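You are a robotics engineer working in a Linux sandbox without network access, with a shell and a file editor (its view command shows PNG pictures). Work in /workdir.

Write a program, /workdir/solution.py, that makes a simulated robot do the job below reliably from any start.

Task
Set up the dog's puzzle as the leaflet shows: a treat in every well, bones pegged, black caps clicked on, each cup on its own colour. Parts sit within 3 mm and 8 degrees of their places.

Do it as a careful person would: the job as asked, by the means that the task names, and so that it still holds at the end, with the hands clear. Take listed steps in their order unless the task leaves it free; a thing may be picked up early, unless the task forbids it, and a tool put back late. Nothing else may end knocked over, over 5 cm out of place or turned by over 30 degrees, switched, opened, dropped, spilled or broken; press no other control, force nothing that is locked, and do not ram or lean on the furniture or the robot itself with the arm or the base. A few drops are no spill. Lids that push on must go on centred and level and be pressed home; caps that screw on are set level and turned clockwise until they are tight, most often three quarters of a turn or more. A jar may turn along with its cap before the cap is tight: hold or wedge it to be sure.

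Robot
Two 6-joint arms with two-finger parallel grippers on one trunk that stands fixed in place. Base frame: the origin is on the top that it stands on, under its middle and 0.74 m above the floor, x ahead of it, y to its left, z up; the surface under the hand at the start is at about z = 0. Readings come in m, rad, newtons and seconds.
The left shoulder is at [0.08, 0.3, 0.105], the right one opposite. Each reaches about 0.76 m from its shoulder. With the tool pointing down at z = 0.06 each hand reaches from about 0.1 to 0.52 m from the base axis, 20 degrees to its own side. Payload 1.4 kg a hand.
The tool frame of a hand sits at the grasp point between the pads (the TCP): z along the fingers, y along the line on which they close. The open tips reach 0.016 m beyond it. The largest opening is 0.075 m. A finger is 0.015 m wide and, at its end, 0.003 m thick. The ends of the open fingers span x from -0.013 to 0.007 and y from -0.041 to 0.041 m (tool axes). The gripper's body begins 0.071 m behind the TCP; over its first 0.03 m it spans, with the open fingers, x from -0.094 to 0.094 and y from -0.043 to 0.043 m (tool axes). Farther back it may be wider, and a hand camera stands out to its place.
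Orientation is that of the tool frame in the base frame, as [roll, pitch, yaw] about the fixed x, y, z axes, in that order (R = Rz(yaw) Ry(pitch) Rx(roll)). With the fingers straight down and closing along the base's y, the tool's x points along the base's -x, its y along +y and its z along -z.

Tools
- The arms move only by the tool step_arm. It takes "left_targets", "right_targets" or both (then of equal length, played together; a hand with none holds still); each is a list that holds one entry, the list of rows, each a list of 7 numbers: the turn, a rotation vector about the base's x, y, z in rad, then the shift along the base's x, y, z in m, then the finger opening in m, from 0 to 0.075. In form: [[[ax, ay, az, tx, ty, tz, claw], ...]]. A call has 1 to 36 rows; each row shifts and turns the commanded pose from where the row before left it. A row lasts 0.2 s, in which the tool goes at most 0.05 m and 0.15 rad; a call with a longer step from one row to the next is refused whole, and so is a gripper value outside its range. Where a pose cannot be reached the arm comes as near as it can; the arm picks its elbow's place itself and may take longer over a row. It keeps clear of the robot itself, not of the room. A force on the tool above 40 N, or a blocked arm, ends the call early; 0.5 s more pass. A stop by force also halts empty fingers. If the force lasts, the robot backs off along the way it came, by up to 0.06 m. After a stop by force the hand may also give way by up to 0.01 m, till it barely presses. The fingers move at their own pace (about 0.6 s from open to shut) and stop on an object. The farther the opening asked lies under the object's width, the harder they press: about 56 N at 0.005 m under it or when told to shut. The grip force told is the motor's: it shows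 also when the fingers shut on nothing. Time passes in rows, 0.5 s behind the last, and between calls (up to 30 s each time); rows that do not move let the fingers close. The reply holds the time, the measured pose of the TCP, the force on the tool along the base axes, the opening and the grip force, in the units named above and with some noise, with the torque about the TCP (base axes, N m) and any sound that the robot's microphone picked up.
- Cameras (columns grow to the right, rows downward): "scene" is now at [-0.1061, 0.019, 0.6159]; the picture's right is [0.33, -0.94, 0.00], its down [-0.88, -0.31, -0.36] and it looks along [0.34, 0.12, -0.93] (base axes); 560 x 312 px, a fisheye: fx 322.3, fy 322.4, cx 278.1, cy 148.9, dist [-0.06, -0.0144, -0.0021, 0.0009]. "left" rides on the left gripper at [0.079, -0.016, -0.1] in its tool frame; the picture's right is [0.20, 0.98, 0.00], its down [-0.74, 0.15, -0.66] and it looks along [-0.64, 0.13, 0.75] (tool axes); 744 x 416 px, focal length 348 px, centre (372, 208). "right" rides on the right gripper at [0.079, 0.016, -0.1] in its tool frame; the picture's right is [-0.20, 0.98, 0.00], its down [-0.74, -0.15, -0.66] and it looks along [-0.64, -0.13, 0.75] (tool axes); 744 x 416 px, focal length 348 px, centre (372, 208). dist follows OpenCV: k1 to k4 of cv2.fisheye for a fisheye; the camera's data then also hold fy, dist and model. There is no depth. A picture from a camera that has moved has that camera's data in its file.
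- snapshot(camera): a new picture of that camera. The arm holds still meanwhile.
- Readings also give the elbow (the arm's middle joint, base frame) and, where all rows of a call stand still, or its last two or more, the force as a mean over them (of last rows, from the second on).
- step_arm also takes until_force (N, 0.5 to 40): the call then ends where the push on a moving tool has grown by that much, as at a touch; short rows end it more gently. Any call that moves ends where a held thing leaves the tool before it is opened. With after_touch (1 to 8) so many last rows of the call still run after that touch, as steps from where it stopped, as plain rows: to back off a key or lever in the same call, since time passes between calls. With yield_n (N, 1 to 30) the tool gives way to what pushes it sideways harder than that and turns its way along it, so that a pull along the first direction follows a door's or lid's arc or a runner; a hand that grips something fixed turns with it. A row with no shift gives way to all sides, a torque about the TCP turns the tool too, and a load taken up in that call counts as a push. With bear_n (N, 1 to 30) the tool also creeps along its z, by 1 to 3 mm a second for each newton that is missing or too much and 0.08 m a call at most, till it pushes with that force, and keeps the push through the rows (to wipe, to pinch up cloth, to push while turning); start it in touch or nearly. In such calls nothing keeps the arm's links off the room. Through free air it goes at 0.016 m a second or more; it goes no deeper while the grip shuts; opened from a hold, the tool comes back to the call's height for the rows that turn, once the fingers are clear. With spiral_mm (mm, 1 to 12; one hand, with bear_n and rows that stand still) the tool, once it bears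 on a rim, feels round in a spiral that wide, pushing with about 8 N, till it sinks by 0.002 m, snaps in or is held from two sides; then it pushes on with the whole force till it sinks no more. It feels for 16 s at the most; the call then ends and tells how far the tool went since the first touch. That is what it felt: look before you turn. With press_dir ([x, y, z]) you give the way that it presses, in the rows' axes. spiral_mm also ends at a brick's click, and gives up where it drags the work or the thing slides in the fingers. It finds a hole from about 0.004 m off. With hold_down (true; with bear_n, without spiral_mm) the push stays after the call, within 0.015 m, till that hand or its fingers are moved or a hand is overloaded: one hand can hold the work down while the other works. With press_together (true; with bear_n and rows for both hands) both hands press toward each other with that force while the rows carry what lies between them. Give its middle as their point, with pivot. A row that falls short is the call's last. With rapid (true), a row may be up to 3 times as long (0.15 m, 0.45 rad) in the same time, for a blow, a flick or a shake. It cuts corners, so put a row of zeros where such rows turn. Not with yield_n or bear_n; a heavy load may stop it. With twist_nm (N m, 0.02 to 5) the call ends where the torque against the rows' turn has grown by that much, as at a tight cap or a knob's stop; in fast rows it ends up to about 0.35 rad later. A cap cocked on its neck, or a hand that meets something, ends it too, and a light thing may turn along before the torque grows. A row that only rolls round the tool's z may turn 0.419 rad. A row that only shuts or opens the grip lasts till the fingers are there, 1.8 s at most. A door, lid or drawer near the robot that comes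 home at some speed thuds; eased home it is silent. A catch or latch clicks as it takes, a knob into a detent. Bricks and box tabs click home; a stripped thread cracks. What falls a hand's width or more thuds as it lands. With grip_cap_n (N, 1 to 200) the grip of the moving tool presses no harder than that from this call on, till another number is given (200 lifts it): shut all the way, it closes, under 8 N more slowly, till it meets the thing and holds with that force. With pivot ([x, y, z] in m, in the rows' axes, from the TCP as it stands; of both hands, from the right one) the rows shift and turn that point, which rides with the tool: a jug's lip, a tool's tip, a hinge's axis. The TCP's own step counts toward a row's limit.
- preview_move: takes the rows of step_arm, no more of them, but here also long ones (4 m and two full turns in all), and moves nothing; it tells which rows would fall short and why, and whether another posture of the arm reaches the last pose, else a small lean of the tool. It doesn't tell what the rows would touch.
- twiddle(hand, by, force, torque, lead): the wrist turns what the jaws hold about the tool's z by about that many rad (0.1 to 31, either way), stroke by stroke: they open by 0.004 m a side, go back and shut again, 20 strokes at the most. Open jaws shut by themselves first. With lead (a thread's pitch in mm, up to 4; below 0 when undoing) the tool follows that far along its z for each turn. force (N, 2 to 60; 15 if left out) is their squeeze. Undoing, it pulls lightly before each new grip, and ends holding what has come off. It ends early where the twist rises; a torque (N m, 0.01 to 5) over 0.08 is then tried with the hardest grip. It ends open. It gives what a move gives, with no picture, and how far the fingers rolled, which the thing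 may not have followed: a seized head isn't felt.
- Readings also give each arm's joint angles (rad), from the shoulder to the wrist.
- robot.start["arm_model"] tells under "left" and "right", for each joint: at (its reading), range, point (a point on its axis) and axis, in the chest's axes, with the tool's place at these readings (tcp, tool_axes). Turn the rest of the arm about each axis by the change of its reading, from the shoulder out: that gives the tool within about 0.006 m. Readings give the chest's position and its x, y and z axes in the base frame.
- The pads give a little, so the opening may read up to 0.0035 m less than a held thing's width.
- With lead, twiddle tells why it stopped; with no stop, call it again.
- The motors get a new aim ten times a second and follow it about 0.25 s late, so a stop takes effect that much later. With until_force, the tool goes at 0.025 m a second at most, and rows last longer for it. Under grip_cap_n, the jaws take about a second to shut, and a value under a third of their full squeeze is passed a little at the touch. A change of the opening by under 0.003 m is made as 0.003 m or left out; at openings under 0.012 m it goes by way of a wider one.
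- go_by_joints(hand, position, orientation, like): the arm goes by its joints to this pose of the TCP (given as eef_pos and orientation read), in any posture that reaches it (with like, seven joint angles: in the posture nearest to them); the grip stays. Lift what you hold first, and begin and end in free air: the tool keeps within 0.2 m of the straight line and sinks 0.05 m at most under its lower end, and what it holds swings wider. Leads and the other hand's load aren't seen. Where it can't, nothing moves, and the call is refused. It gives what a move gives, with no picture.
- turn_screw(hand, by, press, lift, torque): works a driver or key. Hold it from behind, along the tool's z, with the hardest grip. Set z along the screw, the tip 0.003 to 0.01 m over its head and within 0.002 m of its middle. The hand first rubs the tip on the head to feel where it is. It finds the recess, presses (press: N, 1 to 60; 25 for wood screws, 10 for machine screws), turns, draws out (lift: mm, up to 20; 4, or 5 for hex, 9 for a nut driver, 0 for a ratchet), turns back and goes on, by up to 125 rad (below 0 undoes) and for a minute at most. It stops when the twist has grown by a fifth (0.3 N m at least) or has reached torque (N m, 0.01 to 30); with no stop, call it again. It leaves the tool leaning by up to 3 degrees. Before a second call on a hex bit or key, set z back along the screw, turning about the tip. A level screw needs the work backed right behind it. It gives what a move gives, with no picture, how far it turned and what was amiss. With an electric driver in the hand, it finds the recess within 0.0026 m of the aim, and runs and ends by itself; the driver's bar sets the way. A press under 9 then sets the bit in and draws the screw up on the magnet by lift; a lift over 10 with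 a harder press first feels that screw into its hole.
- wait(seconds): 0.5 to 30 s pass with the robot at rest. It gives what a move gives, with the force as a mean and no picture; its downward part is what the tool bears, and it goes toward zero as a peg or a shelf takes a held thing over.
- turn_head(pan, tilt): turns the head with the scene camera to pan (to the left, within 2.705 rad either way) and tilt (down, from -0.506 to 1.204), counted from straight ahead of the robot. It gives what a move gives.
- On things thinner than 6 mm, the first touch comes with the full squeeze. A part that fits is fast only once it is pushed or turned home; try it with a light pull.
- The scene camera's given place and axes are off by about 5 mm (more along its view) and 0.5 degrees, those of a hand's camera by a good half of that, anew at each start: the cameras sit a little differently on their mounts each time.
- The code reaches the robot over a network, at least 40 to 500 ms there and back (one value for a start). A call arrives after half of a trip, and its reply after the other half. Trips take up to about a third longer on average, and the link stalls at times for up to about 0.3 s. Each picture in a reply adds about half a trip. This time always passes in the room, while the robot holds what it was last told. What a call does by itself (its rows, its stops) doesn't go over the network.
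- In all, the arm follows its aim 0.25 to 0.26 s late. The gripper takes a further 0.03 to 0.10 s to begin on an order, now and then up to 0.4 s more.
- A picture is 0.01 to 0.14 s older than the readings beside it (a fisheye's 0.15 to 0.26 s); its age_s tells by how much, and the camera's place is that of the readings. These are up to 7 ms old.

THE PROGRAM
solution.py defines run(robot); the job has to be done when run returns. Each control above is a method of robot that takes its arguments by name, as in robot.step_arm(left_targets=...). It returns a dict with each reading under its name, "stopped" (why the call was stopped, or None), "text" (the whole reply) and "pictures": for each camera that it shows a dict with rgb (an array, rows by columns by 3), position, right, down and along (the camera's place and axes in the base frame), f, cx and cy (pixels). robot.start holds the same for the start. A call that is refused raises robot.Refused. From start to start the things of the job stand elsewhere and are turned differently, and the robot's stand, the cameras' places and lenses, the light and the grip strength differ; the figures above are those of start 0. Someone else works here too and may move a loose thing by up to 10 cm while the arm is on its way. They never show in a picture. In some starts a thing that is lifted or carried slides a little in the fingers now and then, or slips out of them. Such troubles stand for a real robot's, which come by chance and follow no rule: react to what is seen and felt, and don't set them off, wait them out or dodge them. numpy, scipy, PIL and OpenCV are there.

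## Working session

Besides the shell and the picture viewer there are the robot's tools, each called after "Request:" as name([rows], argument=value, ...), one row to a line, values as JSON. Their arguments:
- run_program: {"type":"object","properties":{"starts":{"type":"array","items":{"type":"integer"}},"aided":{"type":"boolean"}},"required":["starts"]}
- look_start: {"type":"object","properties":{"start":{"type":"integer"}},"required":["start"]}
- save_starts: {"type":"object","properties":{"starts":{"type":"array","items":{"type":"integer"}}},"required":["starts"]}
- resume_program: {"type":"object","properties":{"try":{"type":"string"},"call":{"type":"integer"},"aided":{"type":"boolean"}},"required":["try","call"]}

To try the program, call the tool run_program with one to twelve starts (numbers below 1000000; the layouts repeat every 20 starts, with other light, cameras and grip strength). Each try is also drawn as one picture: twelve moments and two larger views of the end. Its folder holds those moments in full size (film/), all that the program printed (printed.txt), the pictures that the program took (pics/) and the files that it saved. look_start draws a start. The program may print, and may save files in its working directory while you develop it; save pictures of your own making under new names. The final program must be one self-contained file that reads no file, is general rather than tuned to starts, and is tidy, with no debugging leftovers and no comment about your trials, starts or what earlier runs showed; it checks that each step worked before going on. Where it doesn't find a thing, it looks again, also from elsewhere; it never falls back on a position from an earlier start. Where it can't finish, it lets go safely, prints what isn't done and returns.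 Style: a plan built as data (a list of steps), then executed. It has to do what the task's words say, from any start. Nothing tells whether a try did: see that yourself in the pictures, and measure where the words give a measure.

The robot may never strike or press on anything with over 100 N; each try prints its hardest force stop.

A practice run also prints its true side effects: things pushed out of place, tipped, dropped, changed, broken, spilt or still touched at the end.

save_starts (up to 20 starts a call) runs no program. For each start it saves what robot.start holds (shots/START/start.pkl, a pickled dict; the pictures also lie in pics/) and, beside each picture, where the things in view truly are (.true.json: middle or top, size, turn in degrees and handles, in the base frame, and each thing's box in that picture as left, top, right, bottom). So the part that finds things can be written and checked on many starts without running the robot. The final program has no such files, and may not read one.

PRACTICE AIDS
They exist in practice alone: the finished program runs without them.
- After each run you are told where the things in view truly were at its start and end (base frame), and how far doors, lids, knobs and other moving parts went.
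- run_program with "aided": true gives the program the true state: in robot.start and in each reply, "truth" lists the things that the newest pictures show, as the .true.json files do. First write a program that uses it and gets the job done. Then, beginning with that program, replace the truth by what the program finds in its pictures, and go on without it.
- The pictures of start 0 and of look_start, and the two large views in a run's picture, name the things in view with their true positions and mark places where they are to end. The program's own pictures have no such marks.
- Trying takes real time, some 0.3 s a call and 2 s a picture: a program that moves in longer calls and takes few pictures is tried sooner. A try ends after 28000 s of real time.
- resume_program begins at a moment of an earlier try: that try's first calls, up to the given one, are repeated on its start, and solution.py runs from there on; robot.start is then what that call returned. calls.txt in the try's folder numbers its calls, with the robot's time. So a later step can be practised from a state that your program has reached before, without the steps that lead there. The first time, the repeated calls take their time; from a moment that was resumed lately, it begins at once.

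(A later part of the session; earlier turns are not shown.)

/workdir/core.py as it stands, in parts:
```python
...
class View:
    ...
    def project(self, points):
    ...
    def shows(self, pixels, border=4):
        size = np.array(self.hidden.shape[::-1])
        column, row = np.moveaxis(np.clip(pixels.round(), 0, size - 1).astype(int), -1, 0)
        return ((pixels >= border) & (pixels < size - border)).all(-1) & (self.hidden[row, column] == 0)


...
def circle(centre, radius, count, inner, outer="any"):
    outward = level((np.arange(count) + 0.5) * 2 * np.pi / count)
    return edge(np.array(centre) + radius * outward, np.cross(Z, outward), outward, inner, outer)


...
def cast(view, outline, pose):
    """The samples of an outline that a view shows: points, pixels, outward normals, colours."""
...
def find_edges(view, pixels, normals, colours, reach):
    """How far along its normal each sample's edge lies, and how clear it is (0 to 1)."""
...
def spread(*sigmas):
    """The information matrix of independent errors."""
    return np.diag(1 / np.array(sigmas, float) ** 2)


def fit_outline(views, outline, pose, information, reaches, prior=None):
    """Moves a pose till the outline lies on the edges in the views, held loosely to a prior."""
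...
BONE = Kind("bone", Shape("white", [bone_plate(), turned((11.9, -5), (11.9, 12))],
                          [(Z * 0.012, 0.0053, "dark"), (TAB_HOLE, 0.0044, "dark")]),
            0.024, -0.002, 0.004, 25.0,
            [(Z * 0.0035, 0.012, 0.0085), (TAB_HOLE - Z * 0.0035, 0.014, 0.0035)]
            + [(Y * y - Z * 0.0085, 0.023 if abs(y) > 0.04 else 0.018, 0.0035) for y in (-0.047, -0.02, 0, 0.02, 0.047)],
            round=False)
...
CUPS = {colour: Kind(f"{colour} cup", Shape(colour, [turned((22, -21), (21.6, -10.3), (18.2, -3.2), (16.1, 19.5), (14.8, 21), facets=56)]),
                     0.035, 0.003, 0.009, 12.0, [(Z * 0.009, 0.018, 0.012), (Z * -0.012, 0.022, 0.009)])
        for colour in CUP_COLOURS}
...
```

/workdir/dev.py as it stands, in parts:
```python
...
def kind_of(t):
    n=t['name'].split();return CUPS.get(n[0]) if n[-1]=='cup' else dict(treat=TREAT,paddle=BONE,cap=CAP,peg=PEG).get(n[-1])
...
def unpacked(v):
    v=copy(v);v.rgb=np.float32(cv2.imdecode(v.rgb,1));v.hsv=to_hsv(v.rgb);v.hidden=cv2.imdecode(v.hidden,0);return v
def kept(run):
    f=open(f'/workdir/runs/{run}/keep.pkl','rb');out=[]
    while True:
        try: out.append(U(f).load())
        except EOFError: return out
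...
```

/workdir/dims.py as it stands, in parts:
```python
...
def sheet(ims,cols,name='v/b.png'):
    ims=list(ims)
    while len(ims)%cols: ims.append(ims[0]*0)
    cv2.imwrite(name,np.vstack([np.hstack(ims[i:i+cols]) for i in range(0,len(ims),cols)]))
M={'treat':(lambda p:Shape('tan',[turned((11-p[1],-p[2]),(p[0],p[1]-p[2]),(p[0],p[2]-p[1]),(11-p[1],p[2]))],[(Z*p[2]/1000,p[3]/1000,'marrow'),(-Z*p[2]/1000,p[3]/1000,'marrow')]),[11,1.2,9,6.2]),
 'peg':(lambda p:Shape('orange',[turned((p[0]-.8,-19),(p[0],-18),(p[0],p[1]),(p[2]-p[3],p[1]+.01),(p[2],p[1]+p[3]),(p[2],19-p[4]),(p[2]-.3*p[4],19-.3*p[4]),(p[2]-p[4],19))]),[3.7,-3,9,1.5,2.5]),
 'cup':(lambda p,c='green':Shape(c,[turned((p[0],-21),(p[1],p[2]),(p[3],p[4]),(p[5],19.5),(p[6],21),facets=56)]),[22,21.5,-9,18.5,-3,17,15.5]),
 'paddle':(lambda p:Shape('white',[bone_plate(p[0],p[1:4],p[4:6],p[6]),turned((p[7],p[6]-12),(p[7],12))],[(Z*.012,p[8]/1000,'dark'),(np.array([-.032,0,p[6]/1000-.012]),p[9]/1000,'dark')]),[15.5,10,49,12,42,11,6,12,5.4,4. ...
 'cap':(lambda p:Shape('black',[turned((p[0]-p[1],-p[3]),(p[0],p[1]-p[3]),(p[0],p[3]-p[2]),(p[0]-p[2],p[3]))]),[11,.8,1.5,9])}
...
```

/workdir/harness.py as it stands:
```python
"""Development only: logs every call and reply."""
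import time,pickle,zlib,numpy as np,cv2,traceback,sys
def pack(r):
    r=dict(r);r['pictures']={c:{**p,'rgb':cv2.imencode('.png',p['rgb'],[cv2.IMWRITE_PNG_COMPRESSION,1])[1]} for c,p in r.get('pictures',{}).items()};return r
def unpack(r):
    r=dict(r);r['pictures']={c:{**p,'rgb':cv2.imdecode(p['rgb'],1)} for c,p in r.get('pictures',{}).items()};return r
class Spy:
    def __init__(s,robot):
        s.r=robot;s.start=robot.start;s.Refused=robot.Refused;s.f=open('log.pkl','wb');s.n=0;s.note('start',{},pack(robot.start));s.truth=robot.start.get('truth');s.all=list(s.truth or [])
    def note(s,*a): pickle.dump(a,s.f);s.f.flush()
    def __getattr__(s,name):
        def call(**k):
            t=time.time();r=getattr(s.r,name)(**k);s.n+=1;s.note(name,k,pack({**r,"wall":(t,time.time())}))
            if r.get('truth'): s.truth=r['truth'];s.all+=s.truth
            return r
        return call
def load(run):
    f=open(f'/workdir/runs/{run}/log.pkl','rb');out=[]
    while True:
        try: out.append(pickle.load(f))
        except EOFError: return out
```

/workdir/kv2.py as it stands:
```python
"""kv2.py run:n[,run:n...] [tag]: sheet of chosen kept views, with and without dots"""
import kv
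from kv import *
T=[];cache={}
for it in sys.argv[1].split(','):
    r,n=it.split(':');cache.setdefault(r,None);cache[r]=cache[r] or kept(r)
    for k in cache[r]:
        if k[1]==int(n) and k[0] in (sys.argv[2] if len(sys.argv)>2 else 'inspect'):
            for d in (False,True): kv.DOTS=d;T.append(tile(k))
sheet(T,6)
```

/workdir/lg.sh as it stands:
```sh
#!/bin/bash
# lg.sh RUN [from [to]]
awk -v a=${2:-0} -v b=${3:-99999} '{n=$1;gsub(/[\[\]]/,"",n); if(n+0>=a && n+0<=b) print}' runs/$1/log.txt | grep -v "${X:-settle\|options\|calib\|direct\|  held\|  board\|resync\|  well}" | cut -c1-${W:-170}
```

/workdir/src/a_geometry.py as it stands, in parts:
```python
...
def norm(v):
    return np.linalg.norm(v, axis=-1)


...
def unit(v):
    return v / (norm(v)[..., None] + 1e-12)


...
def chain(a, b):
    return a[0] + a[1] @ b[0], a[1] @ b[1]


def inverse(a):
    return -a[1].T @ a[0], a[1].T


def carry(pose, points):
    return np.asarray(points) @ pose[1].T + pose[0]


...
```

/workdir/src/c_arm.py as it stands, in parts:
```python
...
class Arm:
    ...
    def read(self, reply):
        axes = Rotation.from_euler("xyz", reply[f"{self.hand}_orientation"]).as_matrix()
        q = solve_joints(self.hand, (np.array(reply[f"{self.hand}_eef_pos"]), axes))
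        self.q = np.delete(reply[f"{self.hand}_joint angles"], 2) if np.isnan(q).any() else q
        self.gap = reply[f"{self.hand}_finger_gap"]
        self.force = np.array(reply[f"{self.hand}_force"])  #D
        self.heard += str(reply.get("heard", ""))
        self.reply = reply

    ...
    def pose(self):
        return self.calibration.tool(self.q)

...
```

```bash
cd /workdir; X="settle\|calib\|resync\|options" ./lg.sh 017_start3 274 290 | head -30; echo; X="settle\|calib\|resync\|options\|direct\|short\|bear" ./lg.sh 017_start4 410 536 | cut -c1-110 | head -120
```

```text
[274]    bear 20.0 {} [-6.1  9.5 15. ] []
[274]    then  [ 0.5 -3.9 -2.4]
[274]    short [ 0.5 -3.9 -2.4]
[275]    bear 30.0 {} [-13.8  20.5  25.3] []
[275]    then  [-0.4 -5.6 -9.4]
[275]    short [-0.4 -5.6 -9.4]
[276]    bear: the left arm stopped: stopped in row 6 (left hand): the force on the tool passed its limit at 42 N (the readings are from after the stop); the commanded po
[276] !! cap 2: the left arm stopped: stopped in row 6 (left hand): the force on the tool passed its limit at 42 N (the readings are from after the stop); the commanded p
[281]     truth-found [ 1.6  3.5 -5. ] tilt 56
[281]   held 0.58 [-1.2  0.5 -1.7] [-0.5 -3.   1. ]
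[290]  board again 0.74 [ 0.3 -0.4  0. ] [0.  0.  0.1]
[290] == cap 2 cpu 45
[290]   direct inf
[290]   relay inf
[290]   relay lying inf
[290] !! cap 2: a pose is out of the right arm's reach

[411]   board 0.78 84 [ 1.4 -1.8  0.8] [-0.2  0.2 -0.1]
[411]   seated purple cup 0.16 100 [-2.8  8.3 -0.1] [-0.1  0.1  0.3]
[411]     truth-found [276.5 364.6 -40.3] tilt 0
[413]     truth-found [ 13.8 -25.2   2. ] tilt 0
[413]   seen purple cup 0.45 [511.2 330.2  19. ] tilt 3 moved [  1.6  10.1 -11. ]
[413]   take left grasp 16 cost -0.19 q [-0.1  0.5  1.2  1.1  1.3 -0.8]
[416]   grip gap 33.0 in hand [ 0.8 -1.  21.4] 13.5
[419]     truth-found [  4.7 -17.3  -3.3] tilt 4
[419]   held 0.43 [-1.1 -0.8  2.8] [ 0.4 -0.2 -0.9]
[419]   board 0.63 77 [ 0.8 -0.7  0.5] [-0.1  0.1  0.1]
[419]   miss 1.1
[424]     truth-found [  5.  -16.6  -3.1] tilt 4
[424]   held 0.41 [-0.2 -0.   0.5] [-0.   0.3  0.6]
[424]   board 0.64 77 [ 0.3 -1.2  0.5] [-0.2  0.2  0.1]
[424]   miss 1.2
[428]     truth-found [  4.6 -16.4  -3.4] tilt 4
[428]   held 0.43 [-0.   0.1  0.1] [ 0.   0.1 -0. ]
[428]   board 0.64 80 [ 0.6 -1.3  0.9] [-0.1  0.1 -0. ]
[428]   miss 0.8
[429]    then  [0.1 0.5 2.4]
[434]   board 0.67 73 [ 0.6 -1.6  0.6] [-0.2  0.1  0.1]
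[434]   seated purple cup 0.43 109 [ 0.  -0.7  2. ] [-0.2  0.1  1.9]
[434]     truth-found [  3.2 -14.6  -3. ] tilt 0
[435] == yellow cup cpu 72
[437]     truth-found [ 10.5 -18.9  -1.7] tilt 0
[437]   seen yellow cup 0.62 [333.5 236.9  31.7] tilt 1 moved [-6.1  2.1  1.7]
[437]   take left grasp 14 cost -0.38 q [0.3 0.2 1.7 1.2 1.5 0. ]
[440]   grip gap 33.2 in hand [-1.6  0.5 20.5] 15.5
[443]     truth-found [  4.5 -17.4  -4.5] tilt 3
[443]   held 0.53 [ 1.2 -0.7 -0.3] [ 0.5 -1.7  1.3]
[443]   board 0.66 114 [ 1.6 -0.3  0.2] [-0.3  0.2  0.1]
[443]   miss 4.8
[448]     truth-found [  5.1 -17.6  -4.4] tilt 5
[448]   held 0.46 [ 0.1  0.1 -0.2] [ 0.2 -0.5  0.1]
[448]   board 0.67 126 [ 1.  -0.4  0.4] [-0.1  0.2  0. ]
[448]   miss 1.1
[453]     truth-found [  5.9 -17.3  -5. ] tilt 5
[453]   held 0.47 [0. 0. 0.] [ 0.2 -0.   0. ]
[453]   board 0.68 127 [ 0.4 -0.7  0.3] [-0.2  0.3  0. ]
[453]   miss 1.2
[455]    then  [-0.7  2.2  3.5]
[459]   board 0.65 136 [ 0.2 -1.   0. ] [-0.2  0.3 -0.1]
[459]   seated yellow cup 0.53 110 [-0.3  1.3  1.9] [-0.2  0.2 -0.5]
[459]     truth-found [  5.6 -15.4  -2.4] tilt 0
[460] == red cup cpu 73
[462]     truth-found [ 14.6 -19.6   0.3] tilt 0
[462]   seen red cup 0.69 [410.4 416.6  29.7] tilt 2 moved [-7.6  1.7 -0.4]
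[462]   take left grasp 14 cost -0.38 q [-0.3  0.6  1.2  1.3  1.6 -0. ]
[466]   grip gap 33.7 in hand [-0.9 -0.1 18.7] 15.5
[469]     truth-found [  6.6 -18.6  -5.2] tilt 4
[469]   held 0.58 [ 3.2 -0.7 -0.7] [ 2.6  8.9 -0.3]
[469]   board 0.67 118 [ 0.3 -0.1  0.5] [-0.3  0.1  0. ]
[469]   miss 11.4
[474]     truth-found [  7.  -17.7  -3.3] tilt 4
[474]   held 0.31 [-1.5  0.2  1.3] [-1.5 -4.4  0.7]
[474]   board 0.70 137 [-0.2 -0.5  0.2] [-0.1  0.1 -0. ]
[474]   miss 3.8
[479]     truth-found [  8.8 -19.5  -3.9] tilt 3
[479]   held 0.44 [ 3.4 -0.9 -1.3] [ 2.8 10.5 -1. ]
[479]   board 0.65 117 [-0.2 -0.9 -0.1] [-0.2  0.1 -0.1]
[479]   miss 11.6
[484]    then  [-3.9  4.1  4.4]
[485]    then  [-3.6  4.1  4.4]
[489]     truth-found [  7.1 -18.3  -3.4] tilt 4
[489]   held 0.51 [-2.4  0.7  0.7] [-4.8 -9.6  1.4]
[489]   board 0.69 127 [0.1 0.3 0.4] [0.  0.  0.1]
[489]   miss 5.9
[494]     truth-found [  6.5 -17.9  -3.8] tilt 6
[494]   held 0.32 [ 0.  -0.1 -0. ] [-0.8  0.2 -0.3]
[494]   board 0.70 131 [0.2 0.1 0. ] [-0.1  0.2  0. ]
[494]   miss 4.1
[499]     truth-found [ 10.5 -25.2  -1.9] tilt 7
[499]   held 0.25 [8.1 0.5 0.3] [1.1 1.1 0.3]
[499]   board 0.68 137 [ 0.1 -0.4 -0.1] [-0.2  0.2  0. ]
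[499]   miss 1.1
[502]    then  [0.1 0.2 5.4]
[506]     truth-found [  6.8 -17.4  -3.5] tilt 8
[506]   held 0.38 [ 0.6 -0.   0.4] [ 0.  -2.6 -0.3]
[506]   board 0.70 139 [ 0.3 -0.8  0.4] [-0.2  0.   0. ]
[506]   miss 1.9
[511]     truth-found [ 11.7 -24.   -4.6] tilt 9
[511]   held 0.27 [ 6.7 -0.6 -1.5] [ 0.8  7.6 -1.1]
[511]   board 0.70 137 [-0.3 -0.5  0.1] [-0.2  0.1 -0. ]
[511]   miss 0.4
[512]    then  [-0.8  1.3  4.8]
[516]     truth-found [  6.6 -17.9  -3.5] tilt 6
[516]   held 0.40 [-0.7  0.1 -0.4] [ 0.5 -3.4 -0.4]
[516]   board 0.72 142 [-0.1 -0.8  0.1] [-0.2  0.1 -0. ]
[516]   miss 0.8
[521]     truth-found [ 10.5 -23.   -5.7] tilt 8
[521]   held 0.37 [ 6.4 -0.4 -1.9] [ 2.3 11.6 -0.4]
[521]   board 0.70 118 [-0.5 -0.2 -0. ] [-0.2  0.2 -0.1]
[521]   miss 9.7
[526]     truth-found [ 10.3 -25.4  -7. ] tilt 1
[526]   held 0.42 [ 0.8  0.1 -3.6] [ 1.3  6.2 -1.1]
[526]   board 0.65 104 [1.  0.  0.2] [-0.2  0.   0.2]
[526]   miss 12.9
[531]    then  [-6.3  7.8  6.9]
[534] !! red cup: the red cup doesn't go in
[536]     truth-found [ 15.4 -18.1  -4.4] tilt 10
[536]   held 0.32 [-6.2  0.2  0.3] [ 0.8 -1.1 -0.7]
```

```bash
cd /workdir; python3 kv2.py 017_start4:419,017_start4:443,017_start4:469,017_start4:474,017_start4:499,017_start4:521,017_start8:374,017_start3:237,017_start3:271,017_start8:292,017_start8:341,016_start3:182 held
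```

```text
(no output)
```

View /workdir/v/b.png

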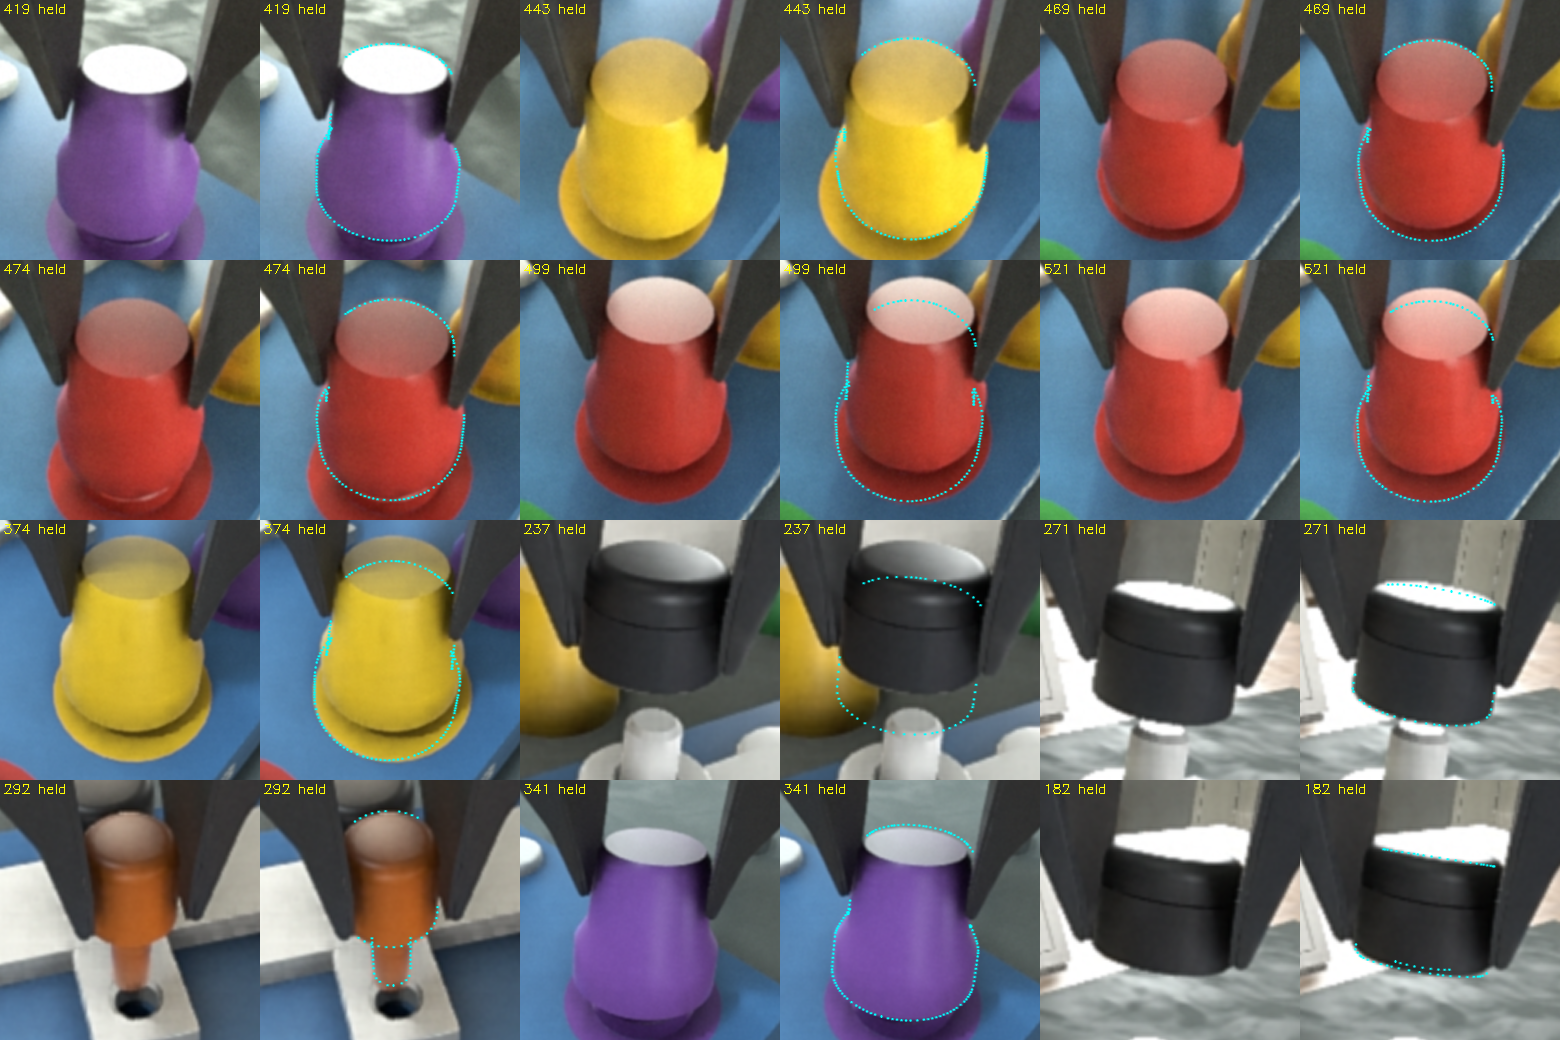

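```bash
cd /workdir; cat > ins.py <<'E'
"""ins.py glob kind: insertion sequences"""
import glob,re,sys,numpy as np
from harness import load
from scipy.spatial.transform import Rotation as R
for f in sorted(glob.glob('/workdir/runs/%s/log.txt'%sys.argv[1])):
    run=f.split('/')[-2];L=load(run);cur=None;out='';hand=None
    def flush():
        if cur and sys.argv[2] in cur and out: print(run[4:],cur,out)
    for l in open(f):
        m=re.match(r'\[(\d+)\] +(.*)',l.rstrip())
        if not m: continue
        n,t=int(m[1]),m[2]
        if t.startswith('=='): flush();cur=t[3:].split(' cpu')[0];out='';first=True
        elif t.startswith('take'): hand=t.split()[1];out+=' '+hand[0]
        elif t.startswith('miss'): out+=' m'+t[5:];first=True
        elif t.startswith('short') and first:
            r=L[n][2];k=n
            while hand+'_orientation' not in L[k][2]: k-=1
            out+=' L%d'%np.degrees(np.arccos(-R.from_euler('xyz',L[k][2][hand+'_orientation']).as_matrix()[2,2]));first=False
        elif t.startswith('bear ') : out+=' |%s%s%s'%(t.split()[1][:-2],'s'*('spiral' in t),'*'*('snap' in str(L[n][2].get('heard'))))
        elif t.startswith('then'):
            a=np.array(t[t.index('[')+1:-1].split(),float);out+=':%.1f/%.1f'%(np.hypot(*a[:2]),a[2])
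        elif t.startswith('!!'): out+=' !!'+t[3:40]
    flush()
E
for k in bone cap peg cup; do python3 ins.py '01[67]*' $k | cut -c1-230; done
```

```text
start0 bone 1  r m2.5 m1.9 m1.5 L19 |4:1.3/-0.1
start0 bone 2  !!bone 2: the bone is not where it was 
start0 bone 2  r m1.9 m0.8 L9 |4:0.2/1.1
start2 bone 1  r m3.3 m1.2 m1.1 L22 |4:1.1/0.3
start2 bone 2  r m1.9 m0.1 L21 |4:0.1/0.0
start3 bone 1  r m1.5 m2.0 m1.6 L21 |4:0.9/-0.2
start3 bone 2  r m4.1 m1.0 m0.9 L12 |4:0.8/0.7
start3 bone 1  r m2.0 m0.9 L20 |4:0.9/1.4
start3 bone 2  r m0.8 m0.4 L12 |4:0.6/0.3
start4 bone 1  r m3.5 m1.4 m0.9 L19 |4:0.9/1.1
start4 bone 2  r m3.0 m0.7 L12 |4:0.5/0.9
start8 bone 1  r m4.5 m0.7 L21 |4:1.1/0.9
start8 bone 2  r m2.5 m1.4 m0.3 L10 |4:0.6/0.1
start0 cap 1  r m2.4 m0.7 L19 |4:0.7/-0.9 |20*:0.3/-3.6 |1:0.7/-1.8
start0 cap 2  r m5.5 m3.6 m3.8 L10 |4:0.3/9.3 |8s*:0.8/-1.9 |1:0.9/-1.8
start2 cap 1  l m1.9 m1.3 m0.7 L25 |4:0.9/-0.2 |20*:0.9/-3.2 |1:0.9/-1.6
start2 cap 2  r m2.3 m1.0 L11 |4:0.9/-0.1 |20*:1.3/-3.1 |1:0.8/-1.4
start3 cap 1  l m2.2 m0.7 L36 |4:3.4/-0.2 |20*:4.7/-6.6 |1:4.3/-4.3
start3 cap 2  !!cap 2: the cap is not where it was se
start3 cap 2  !!cap 2: the left arm has no free way
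start3 cap 2  l m1.9 m0.8 L51 |4:3.2/9.4 |8s:5.9/-3.1 |20:6.1/-2.9 |30:6.1/-3.0 |30:6.0/-2.8 |1:5.8/-0.1
start3 cap 1  l m2.3 m1.0 L29 |4:4.6/1.4 |20*:4.9/-4.6 |1:4.7/-3.6
start3 cap 2  !!cap 2: a pose is out of the right arm
start3 cap 2  l m3.0 m2.0 m0.6 L44 |4:1.7/7.0 |8s:4.1/0.2 |20:3.9/-2.4 |30:5.6/-9.4 !!cap 2: the left arm stopped: stopped 
start3 cap 2  !!cap 2: a pose is out of the right arm
start3 cap 2  !!cap 2: a pose is out of the right arm
start3 cap 2  !!cap 2: a pose is out of the right arm
start3 cap 2  !!cap 2: a pose is out of the right arm
start3 cap 2  !!cap 2: a pose is out of the right arm
start3 cap 2  !!cap 2: a pose is out of the right arm
start3 cap 2  !!cap 2: a pose is out of the right arm !!Not done: cap 2, peg 1, peg 2, purple
start4 cap 1  r m2.0 m0.3 L22 |4:0.5/0.0 |20*:0.9/-3.6 |1:0.9/-2.8
start4 cap 2  r m0.2 m1.1 m1.1 L14 |4:0.8/-0.1 |20*:1.0/-3.2 |1:1.0/-2.3
start8 cap 1  r m2.8 m0.5 L11 |4:0.7/0.2 |20*:1.5/-2.9 |1:1.1/-2.3
start8 cap 2  r m1.9 m0.9 L10 |4:2.4/9.4 |8s:2.1/8.5 m6.6 m0.4 L11 |4:0.5/-0.5 |20*:1.2/-2.6 |1:1.2/-1.5
start0 peg 1  r m0.8 m3.0 m0.9 L6 |4:2.7/16.4 |8s:1.2/-2.0
start0 peg 2  r m2.4 m0.9 L8 |4:2.6/-3.6
start2 peg 1  r m1.3 m0.3 L11 |4:1.4/-4.8
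start2 peg 2  r m2.6 m2.0 m1.3 L20 |4:1.2/-3.9
start3 peg 1  r m3.5 m1.7 m1.4 L11 |4:0.2/-3.1
start3 peg 2  r m2.8 m0.9 L13 |4:0.7/-2.2
start4 peg 1  r m4.9 m2.0 m2.6 L21 |4:0.1/10.1 |3:3.5/9.9 |7:3.6/-2.9
start4 peg 2  !!peg 2: the left arm stopped: out of r
start4 peg 2  r m1.4 m0.7 L33 |4:0.9/-1.6
start8 peg 1  r m0.7 m0.8 L9 |4:1.0/-1.3
start8 peg 2  r m0.4 m0.3 L9 |4:0.1/-2.5
start0 purple cup  l m3.2 L19 |3:0.7/2.6 |6:0.9/2.3
start0 yellow cup  r m0.9 L27 |3:0.7/2.9 |6:0.7/2.7
start0 red cup  l m3.3 L6 |3:1.1/3.3 |6:1.2/2.9
start0 green cup  l m3.0 L5 |3:1.9/2.0 |6:2.0/1.9
start2 purple cup  l m5.1 L20 |3:2.0/1.3
start2 yellow cup  r m4.0 L20 |3:1.8/0.4
start2 red cup  l m6.1 L12 |3:0.9/3.4 |6:1.6/1.7
start2 green cup  l m1.9 L1 |3:0.4/2.5 |6:0.4/2.5
start3 purple cup  l m2.1 L18 |3:8.1/7.0 |8s:8.8/2.0 |6:9.0/2.2 !!purple cup: the purple cup is not on 
start3 purple cup  !!purple cup: the purple cup is not whe
start3 purple cup  !!purple cup: the purple cup is not whe
start3 purple cup  !!purple cup: the right arm has no free
start3 purple cup  !!purple cup: the right arm has no free
start3 purple cup  !!purple cup: the right arm has no free
start3 purple cup  !!purple cup: the right arm has no free !!Not done: purple cup, yellow cup, red !!The arms are not parked: the right ar
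start4 purple cup  l m2.2 m0.3 L33 |3:4.3/4.8 m4.0 m7.9 m0.7 L41 |3:7.2/8.0 m1.3 m0.7 L41 |3:3.7/6.2 m4.7 !!purple cup: the board is not where it
start4 purple cup  l m1.1 m1.2 m0.8 L23 |3:0.5/2.4
start4 yellow cup  l m4.8 m1.1 m1.2 L1 |3:2.3/3.5
start4 red cup  l m11.4 m3.8 m11.6 L16 |3:5.7/4.4 |6:5.5/4.4 m5.9 m4.1 m1.1 L9 |3:0.2/5.4 m1.9 m0.4 L7 |3:1.5/4.8 m0.8 m9.7 m12.9 L18 |3:10.0/6.9 !!red cup: the red cup doesn't go in
start4 red cup  l m11.5 m11.7 m8.0 L27 |3:7.5/13.3 m11.9 m1.6 m2.3 L22 |3:2.4/2.2
start4 green cup  l m2.4 m1.0 L10 |3:2.1/0.2
start8 purple cup  l m2.0 m1.5 m1.0 L21 |3:2.9/6.8 m2.9 m2.8 m1.2 L27 |3:0.6/2.1
start8 yellow cup  l m3.7 m1.0 m0.7 L10 |3:2.0/4.5 m0.4 m1.1 m0.4 L6 |3:0.9/5.7 m3.2 m0.3 L5 |3:3.0/3.7 |6:3.2/3.3
start8 red cup  l m5.1 m0.5 L3 |3:0.1/1.4
start8 green cup  l m1.9 m0.7 L13 |3:0.9/0.7
```

```bash
cd /workdir; cat > hb.py <<'E'
"""error of held fits against the board in the same view, in camera axes"""
from dev import *
import glob
from harness import load
def board_truth(run):
    T=[t for c in load(run) for t in c[2].get('truth') or []]
    B=[t for t in T if 'puzzle base' in t['name']]
    return B
if __name__=='__main__':
  for run in ['017_start4','017_start8','016_start2','017_start10']:
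    B=board_truth(run);print(run,len(B),B[:1])
    T=[t for c in load(run) for t in c[2].get('truth') or []];print({t['name']:t.get('size') for t in T if kind_of(t)})
E
python3 hb.py; cat shots/0/*.true.json 2>/dev/null | head -c 900; ls shots/0
```

```text
017_start4 258 [{'name': 'dog puzzle base', 'centre': [0.306, 0.02, 0.042], 'size': [0.28, 0.18, 0.066], 'yaw': -90.0, 'tilt': 0, 'foot_top_z': [0.009, 0.075]}]
{'marrow treat': [0.022, 0.022, 0.018], 'green puzzle cup': [0.044, 0.044, 0.042], 'red puzzle cup': [0.044, 0.044, 0.042], 'yellow puzzle cup': [0.044, 0.044, 0.042], 'purple puzzle cup': [0.044, 0.044, 0.042], 'bone paddle': [0.123, 0.066, 0.024], 'lock peg': [0.018, 0.018, 0.038], 'black post cap': [0.024, 0.024, 0.018]}
017_start8 114 [{'name': 'dog puzzle base', 'centre': [0.306, -0.03, 0.042], 'size': [0.28, 0.18, 0.066], 'yaw': -90.0, 'tilt': 0, 'foot_top_z': [0.009, 0.075]}]
{'marrow treat': [0.022, 0.022, 0.018], 'green puzzle cup': [0.044, 0.044, 0.042], 'red puzzle cup': [0.044, 0.044, 0.042], 'yellow puzzle cup': [0.044, 0.044, 0.042], 'purple puzzle cup': [0.044, 0.044, 0.042], 'bone paddle': [0.123, 0.066, 0.024], 'lock peg': [0.018, 0.018, 0.038], 'black post cap': [0.024, 0.024, 0.018]}
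016_start2 0 []
{'marrow treat': [0.022, 0.022, 0.018], 'green puzzle cup': [0.044, 0.044, 0.042], 'red puzzle cup': [0.044, 0.044, 0.042], 'yellow puzzle cup': [0.044, 0.044, 0.042], 'purple puzzle cup': [0.044, 0.044, 0.042], 'bone paddle': [0.123, 0.066, 0.024], 'lock peg': [0.018, 0.018, 0.038]}
017_start10 0 []
{'marrow treat': [0.022, 0.022, 0.018], 'green puzzle cup': [0.044, 0.044, 0.042], 'red puzzle cup': [0.044, 0.044, 0.042], 'yellow puzzle cup': [0.044, 0.044, 0.042], 'purple puzzle cup': [0.044, 0.044, 0.042], 'bone paddle': [0.123, 0.066, 0.024], 'lock peg': [0.018, 0.018, 0.038], 'black post cap': [0.024, 0.024, 0.018]}
pics
start.pkl
```

```bash
cd /workdir; cat > hb.py <<'E'
"""error of held fits against the board in the same view, in camera axes"""
from dev import *
import collections
TB={'016_start0':(306,-30),'016_start2':(306,-30),'016_start3':(306,-30),'017_start1':(306,-30),'017_start3':(306,-30),'017_start4':(306,20),'017_start8':(306,-30),'017_start5':(306,-30),'017_start10':(306,-230)}
def pairs(runs):
  for run in runs:
    K=kept(run);tb=np.array([*TB[run],39])/1000,np.eye(3)
    for a,b in zip(K,K[1:]):
        if a[0]=='held' and b[0]=='board' and a[1]==b[1]: yield run,a,b,tb
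def error(p,board,tb,truth,eye):
    T=[t for t in truth if kind_of(t) is p.kind]
    c=carry(p.pose,-X*.01*(p.kind is BONE));c=carry(tb,carry(inverse(board),c))
    if not T: return None
    t=min(T,key=lambda t:norm(c-t['centre']));e=c-t['centre']
    if norm(e)>.012: return None
    los=unit(p.pose[0]-eye[0]);r=unit(np.cross(los,Z));u=np.cross(r,los);h=np.cross(Z,r)
    return np.array([e@los,e@r,e@u,e@h,e[2]])*1000,np.degrees(p.tilt)-t['tilt']
if __name__=='__main__':
  E=collections.defaultdict(list)
  for run,a,b,tb in pairs(TB):
    p=a[3][0];r=error(p,b[3][0][1],tb,a[4],a[2].pose)
    if r: E[p.kind.name.split()[-1],run].append([*r[0],r[1]])
  print('los right up | ahead z | tilt')
  for k in sorted(E): e=np.array(E[k]);print(k,len(e),np.median(e,0),'mad',np.median(abs(e-np.median(e,0)),0))
E
python3 hb.py
```

```text
los right up | ahead z | tilt
('bone', '016_start0') 5 [-1.5  0.2  0.4 -1.1  0.9  0.2] mad [0.4 0.2 0.2 0.1 0.1 0. ]
('bone', '016_start2') 5 [-1.3 -0.1  0.3 -0.6  0.9  0.2] mad [0.1 0.2 0.1 0.  0.2 0. ]
('bone', '016_start3') 6 [-1.4 -0.1  0.5 -0.7  1.3 -0.2] mad [0.2 0.1 0.2 0.3 0.  0.4]
('bone', '017_start3') 4 [-1.8  0.4  0.7 -0.9  1.7 -0.5] mad [0.4 0.3 0.1 0.4 0.2 0.2]
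('bone', '017_start4') 5 [-1.2  0.1  0.5 -0.4  1.1  0.4] mad [0.4 0.  0.2 0.2 0.2 0. ]
('bone', '017_start8') 5 [-1.4  0.3  0.2 -0.7  0.8  0.5] mad [0.5 0.1 0.1 0.5 0.1 0.1]
('cap', '017_start3') 3 [ 0.9 -0.2 -0.8  0.6 -1.2 -0.8] mad [1.  0.2 0.2 0.8 0.2 1.8]
('cap', '017_start4') 3 [-1.5  0.  -0.5 -1.6  0.4 -0.7] mad [0.4 0.1 0.3 0.2 0.2 1.2]
('cap', '017_start8') 2 [-1.2  0.5 -0.6 -1.2  0.4 -1.1] mad [0.3 0.1 0.2 0.  0.3 0.5]
('cup', '016_start0') 4 [-2.6 -0.2  0.6 -1.9  1.8  0.2] mad [0.3 0.1 0.3 0.2 0.4 2. ]
('cup', '016_start2') 4 [-2.5  0.2  0.2 -1.6  1.9 -0.6] mad [0.4 0.4 0.2 0.1 0.1 0.9]
('cup', '016_start3') 1 [-3.4 -0.8  0.2 -2.5  2.2 -0.7] mad [0. 0. 0. 0. 0. 0.]
('cup', '017_start4') 32 [-4.1  0.1  0.  -2.8  2.3 -3.2] mad [1.3 0.2 0.4 0.6 0.9 1.7]
('cup', '017_start8') 18 [-3.9  0.2  0.1 -2.5  2.8 -1.8] mad [1.1 0.2 0.2 0.5 1.1 1.5]
('peg', '016_start0') 5 [-0.1  0.2  0.5  0.6  0.4 -0.7] mad [0.2 0.2 0.3 0.4 0.4 1. ]
('peg', '016_start2') 5 [ 0.1  0.1  0.3  0.4  0.2 -0.1] mad [0.2 0.2 0.1 0.2 0.1 0.4]
('peg', '016_start3') 5 [-2.  -0.5  0.3 -1.1  1.6 -0. ] mad [0.3 0.2 0.1 0.2 0.2 0.4]
('peg', '017_start4') 5 [ 0.2  0.   0.   0.2 -0.1  0.3] mad [0.2 0.3 0.1 0.1 0.2 1.8]
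('peg', '017_start8') 4 [-0.5  0.1  0.4  0.   0.8 -0.4] mad [0.3 0.1 0.1 0.4 0.1 0.3]
('treat', '016_start0') 1 [ 1.6 -0.2 -0.5  0.6 -1.5  0.8] mad [0. 0. 0. 0. 0. 0.]
('treat', '016_start2') 1 [ 1.6 -0.2  0.3  1.5 -0.8  0.3] mad [0. 0. 0. 0. 0. 0.]
('treat', '016_start3') 1 [ 0.8  0.3 -0.   0.4 -0.6 -0.3] mad [0. 0. 0. 0. 0. 0.]
('treat', '017_start1') 7 [ 0.5  0.1 -0.2  0.5 -0.3  0.9] mad [0.4 0.1 0.1 0.3 0.2 0.5]
('treat', '017_start10') 8 [ 1.3  0.  -0.   1.  -1.  -0.1] mad [0.3 0.1 0.2 0.2 0.2 0.6]
('treat', '017_start3') 8 [ 1.   0.   0.1  0.7 -0.7  0.2] mad [0.3 0.2 0.2 0.2 0.3 0.7]
('treat', '017_start4') 8 [ 0.7 -0.1 -0.2  0.4 -0.6  1. ] mad [0.5 0.2 0.2 0.2 0.5 0.4]
('treat', '017_start5') 6 [ 0.7  0.1 -0.3  0.4 -0.6  0. ] mad [0.3 0.1 0.2 0.3 0.1 0.4]
('treat', '017_start8') 8 [ 1.4  0.1 -0.3  0.7 -1.2  0.4] mad [0.4 0.2 0.1 0.3 0.4 0.9]
```

```bash
cd /workdir; cat > cp.py <<'E'
"""residuals of seated cups against the model, by height"""
from hb import *
out=[];views=[]
for run in ['016_start0','016_start2','017_start4','017_start8']:
    K=kept(run);tb=np.array([*TB[run],39])/1000,np.eye(3)
    for k in K:
        if k[0]!='board' or not k[4]: continue
        b=k[3][0][1];v=None
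        for t in k[4]:
            kind=kind_of(t)
            if kind in CUPS.values() and abs(t['centre'][2]-.06)<.0006 and t['tilt']==0:
                v=v or unpacked(k[2]);pose=chain(b,chain(inverse(tb),(np.array(t['centre']),np.eye(3))))
                if v.shows(v.project(pose[0]),40): views.append((k[2],kind.name,pose))
pickle.dump(views,open('v/cupviews.pkl','wb'));print(len(views))
E
python3 cp.py; cat > cp2.py <<'E'
from hb import *
from dims import sheet
views=pickle.load(open('v/cupviews.pkl','rb'));R=[];T=[]
for i,(v,name,pose) in enumerate(views):
    v=unpacked(v);shape=KINDS[name].shape
    def outline(eye): s=shape(eye);return s[s[:,2]>-.019]
    f=fit_outline([v],outline,pose,spread(.001,.001,1e-5,1e-4,1e-4,1e-4),(4,3,2));pose=f.pose
    pts,px,n,col=cast(v,outline,pose)
    if len(pts)<30: continue
    off,cl=find_edges(v,px,n,col,3);loc=carry(inverse(pose),pts);d=norm(pts-v.pose[0])
    R+=list(np.c_[loc[:,2]*1000,norm(loc[:,:2])*1000,off*d/v.focal[0]*1000,cl])
    if i%7==0:
        ctr=v.project(pose[0]);s=390/2/max(np.abs(px-ctr).max()+10,50);M=np.array([[-s,0,195+s*ctr[0]],[0,-s,195+s*ctr[1]]])
        im=cv2.warpAffine(np.uint8(v.rgb[...,::-1]),M,(390,390),flags=cv2.INTER_CUBIC)
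        for q in cast(v,shape,pose)[1][::2]: cv2.circle(im,tuple(map(int,(M@[*q,1])*16)),12,(255,255,0),-1,cv2.LINE_AA,4)
        T.append(im)
R=np.array(R);R=R[R[:,3]>.5]
for z in np.arange(-19,21,2):
    r=R[(R[:,0]>z)&(R[:,0]<=z+2.01)]
    if len(r): print(z+1,len(r),'r %.1f'%r[:,1].mean(),'res %.2f'%np.median(r[:,2]))
sheet(T[:8],4)
E
python3 cp2.py
```

```text
40
-18 11 r 21.9 res -0.14
-16 11 r 21.8 res -0.10
-14 46 r 21.7 res 0.16
-12 45 r 21.7 res 0.17
-10 262 r 21.5 res 0.34
-8 68 r 20.5 res 0.42
-6 61 r 19.6 res 0.25
-4 189 r 18.4 res 0.42
-2 93 r 18.1 res 0.17
0 54 r 17.9 res 0.03
2 59 r 17.7 res 0.03
4 103 r 17.5 res 0.02
6 59 r 17.3 res 0.01
8 103 r 17.1 res -0.00
10 59 r 17.0 res 0.01
12 54 r 16.8 res 0.00
14 110 r 16.6 res -0.02
16 54 r 16.4 res -0.02
18 106 r 16.2 res -0.06
20 899 r 15.2 res -0.01
```

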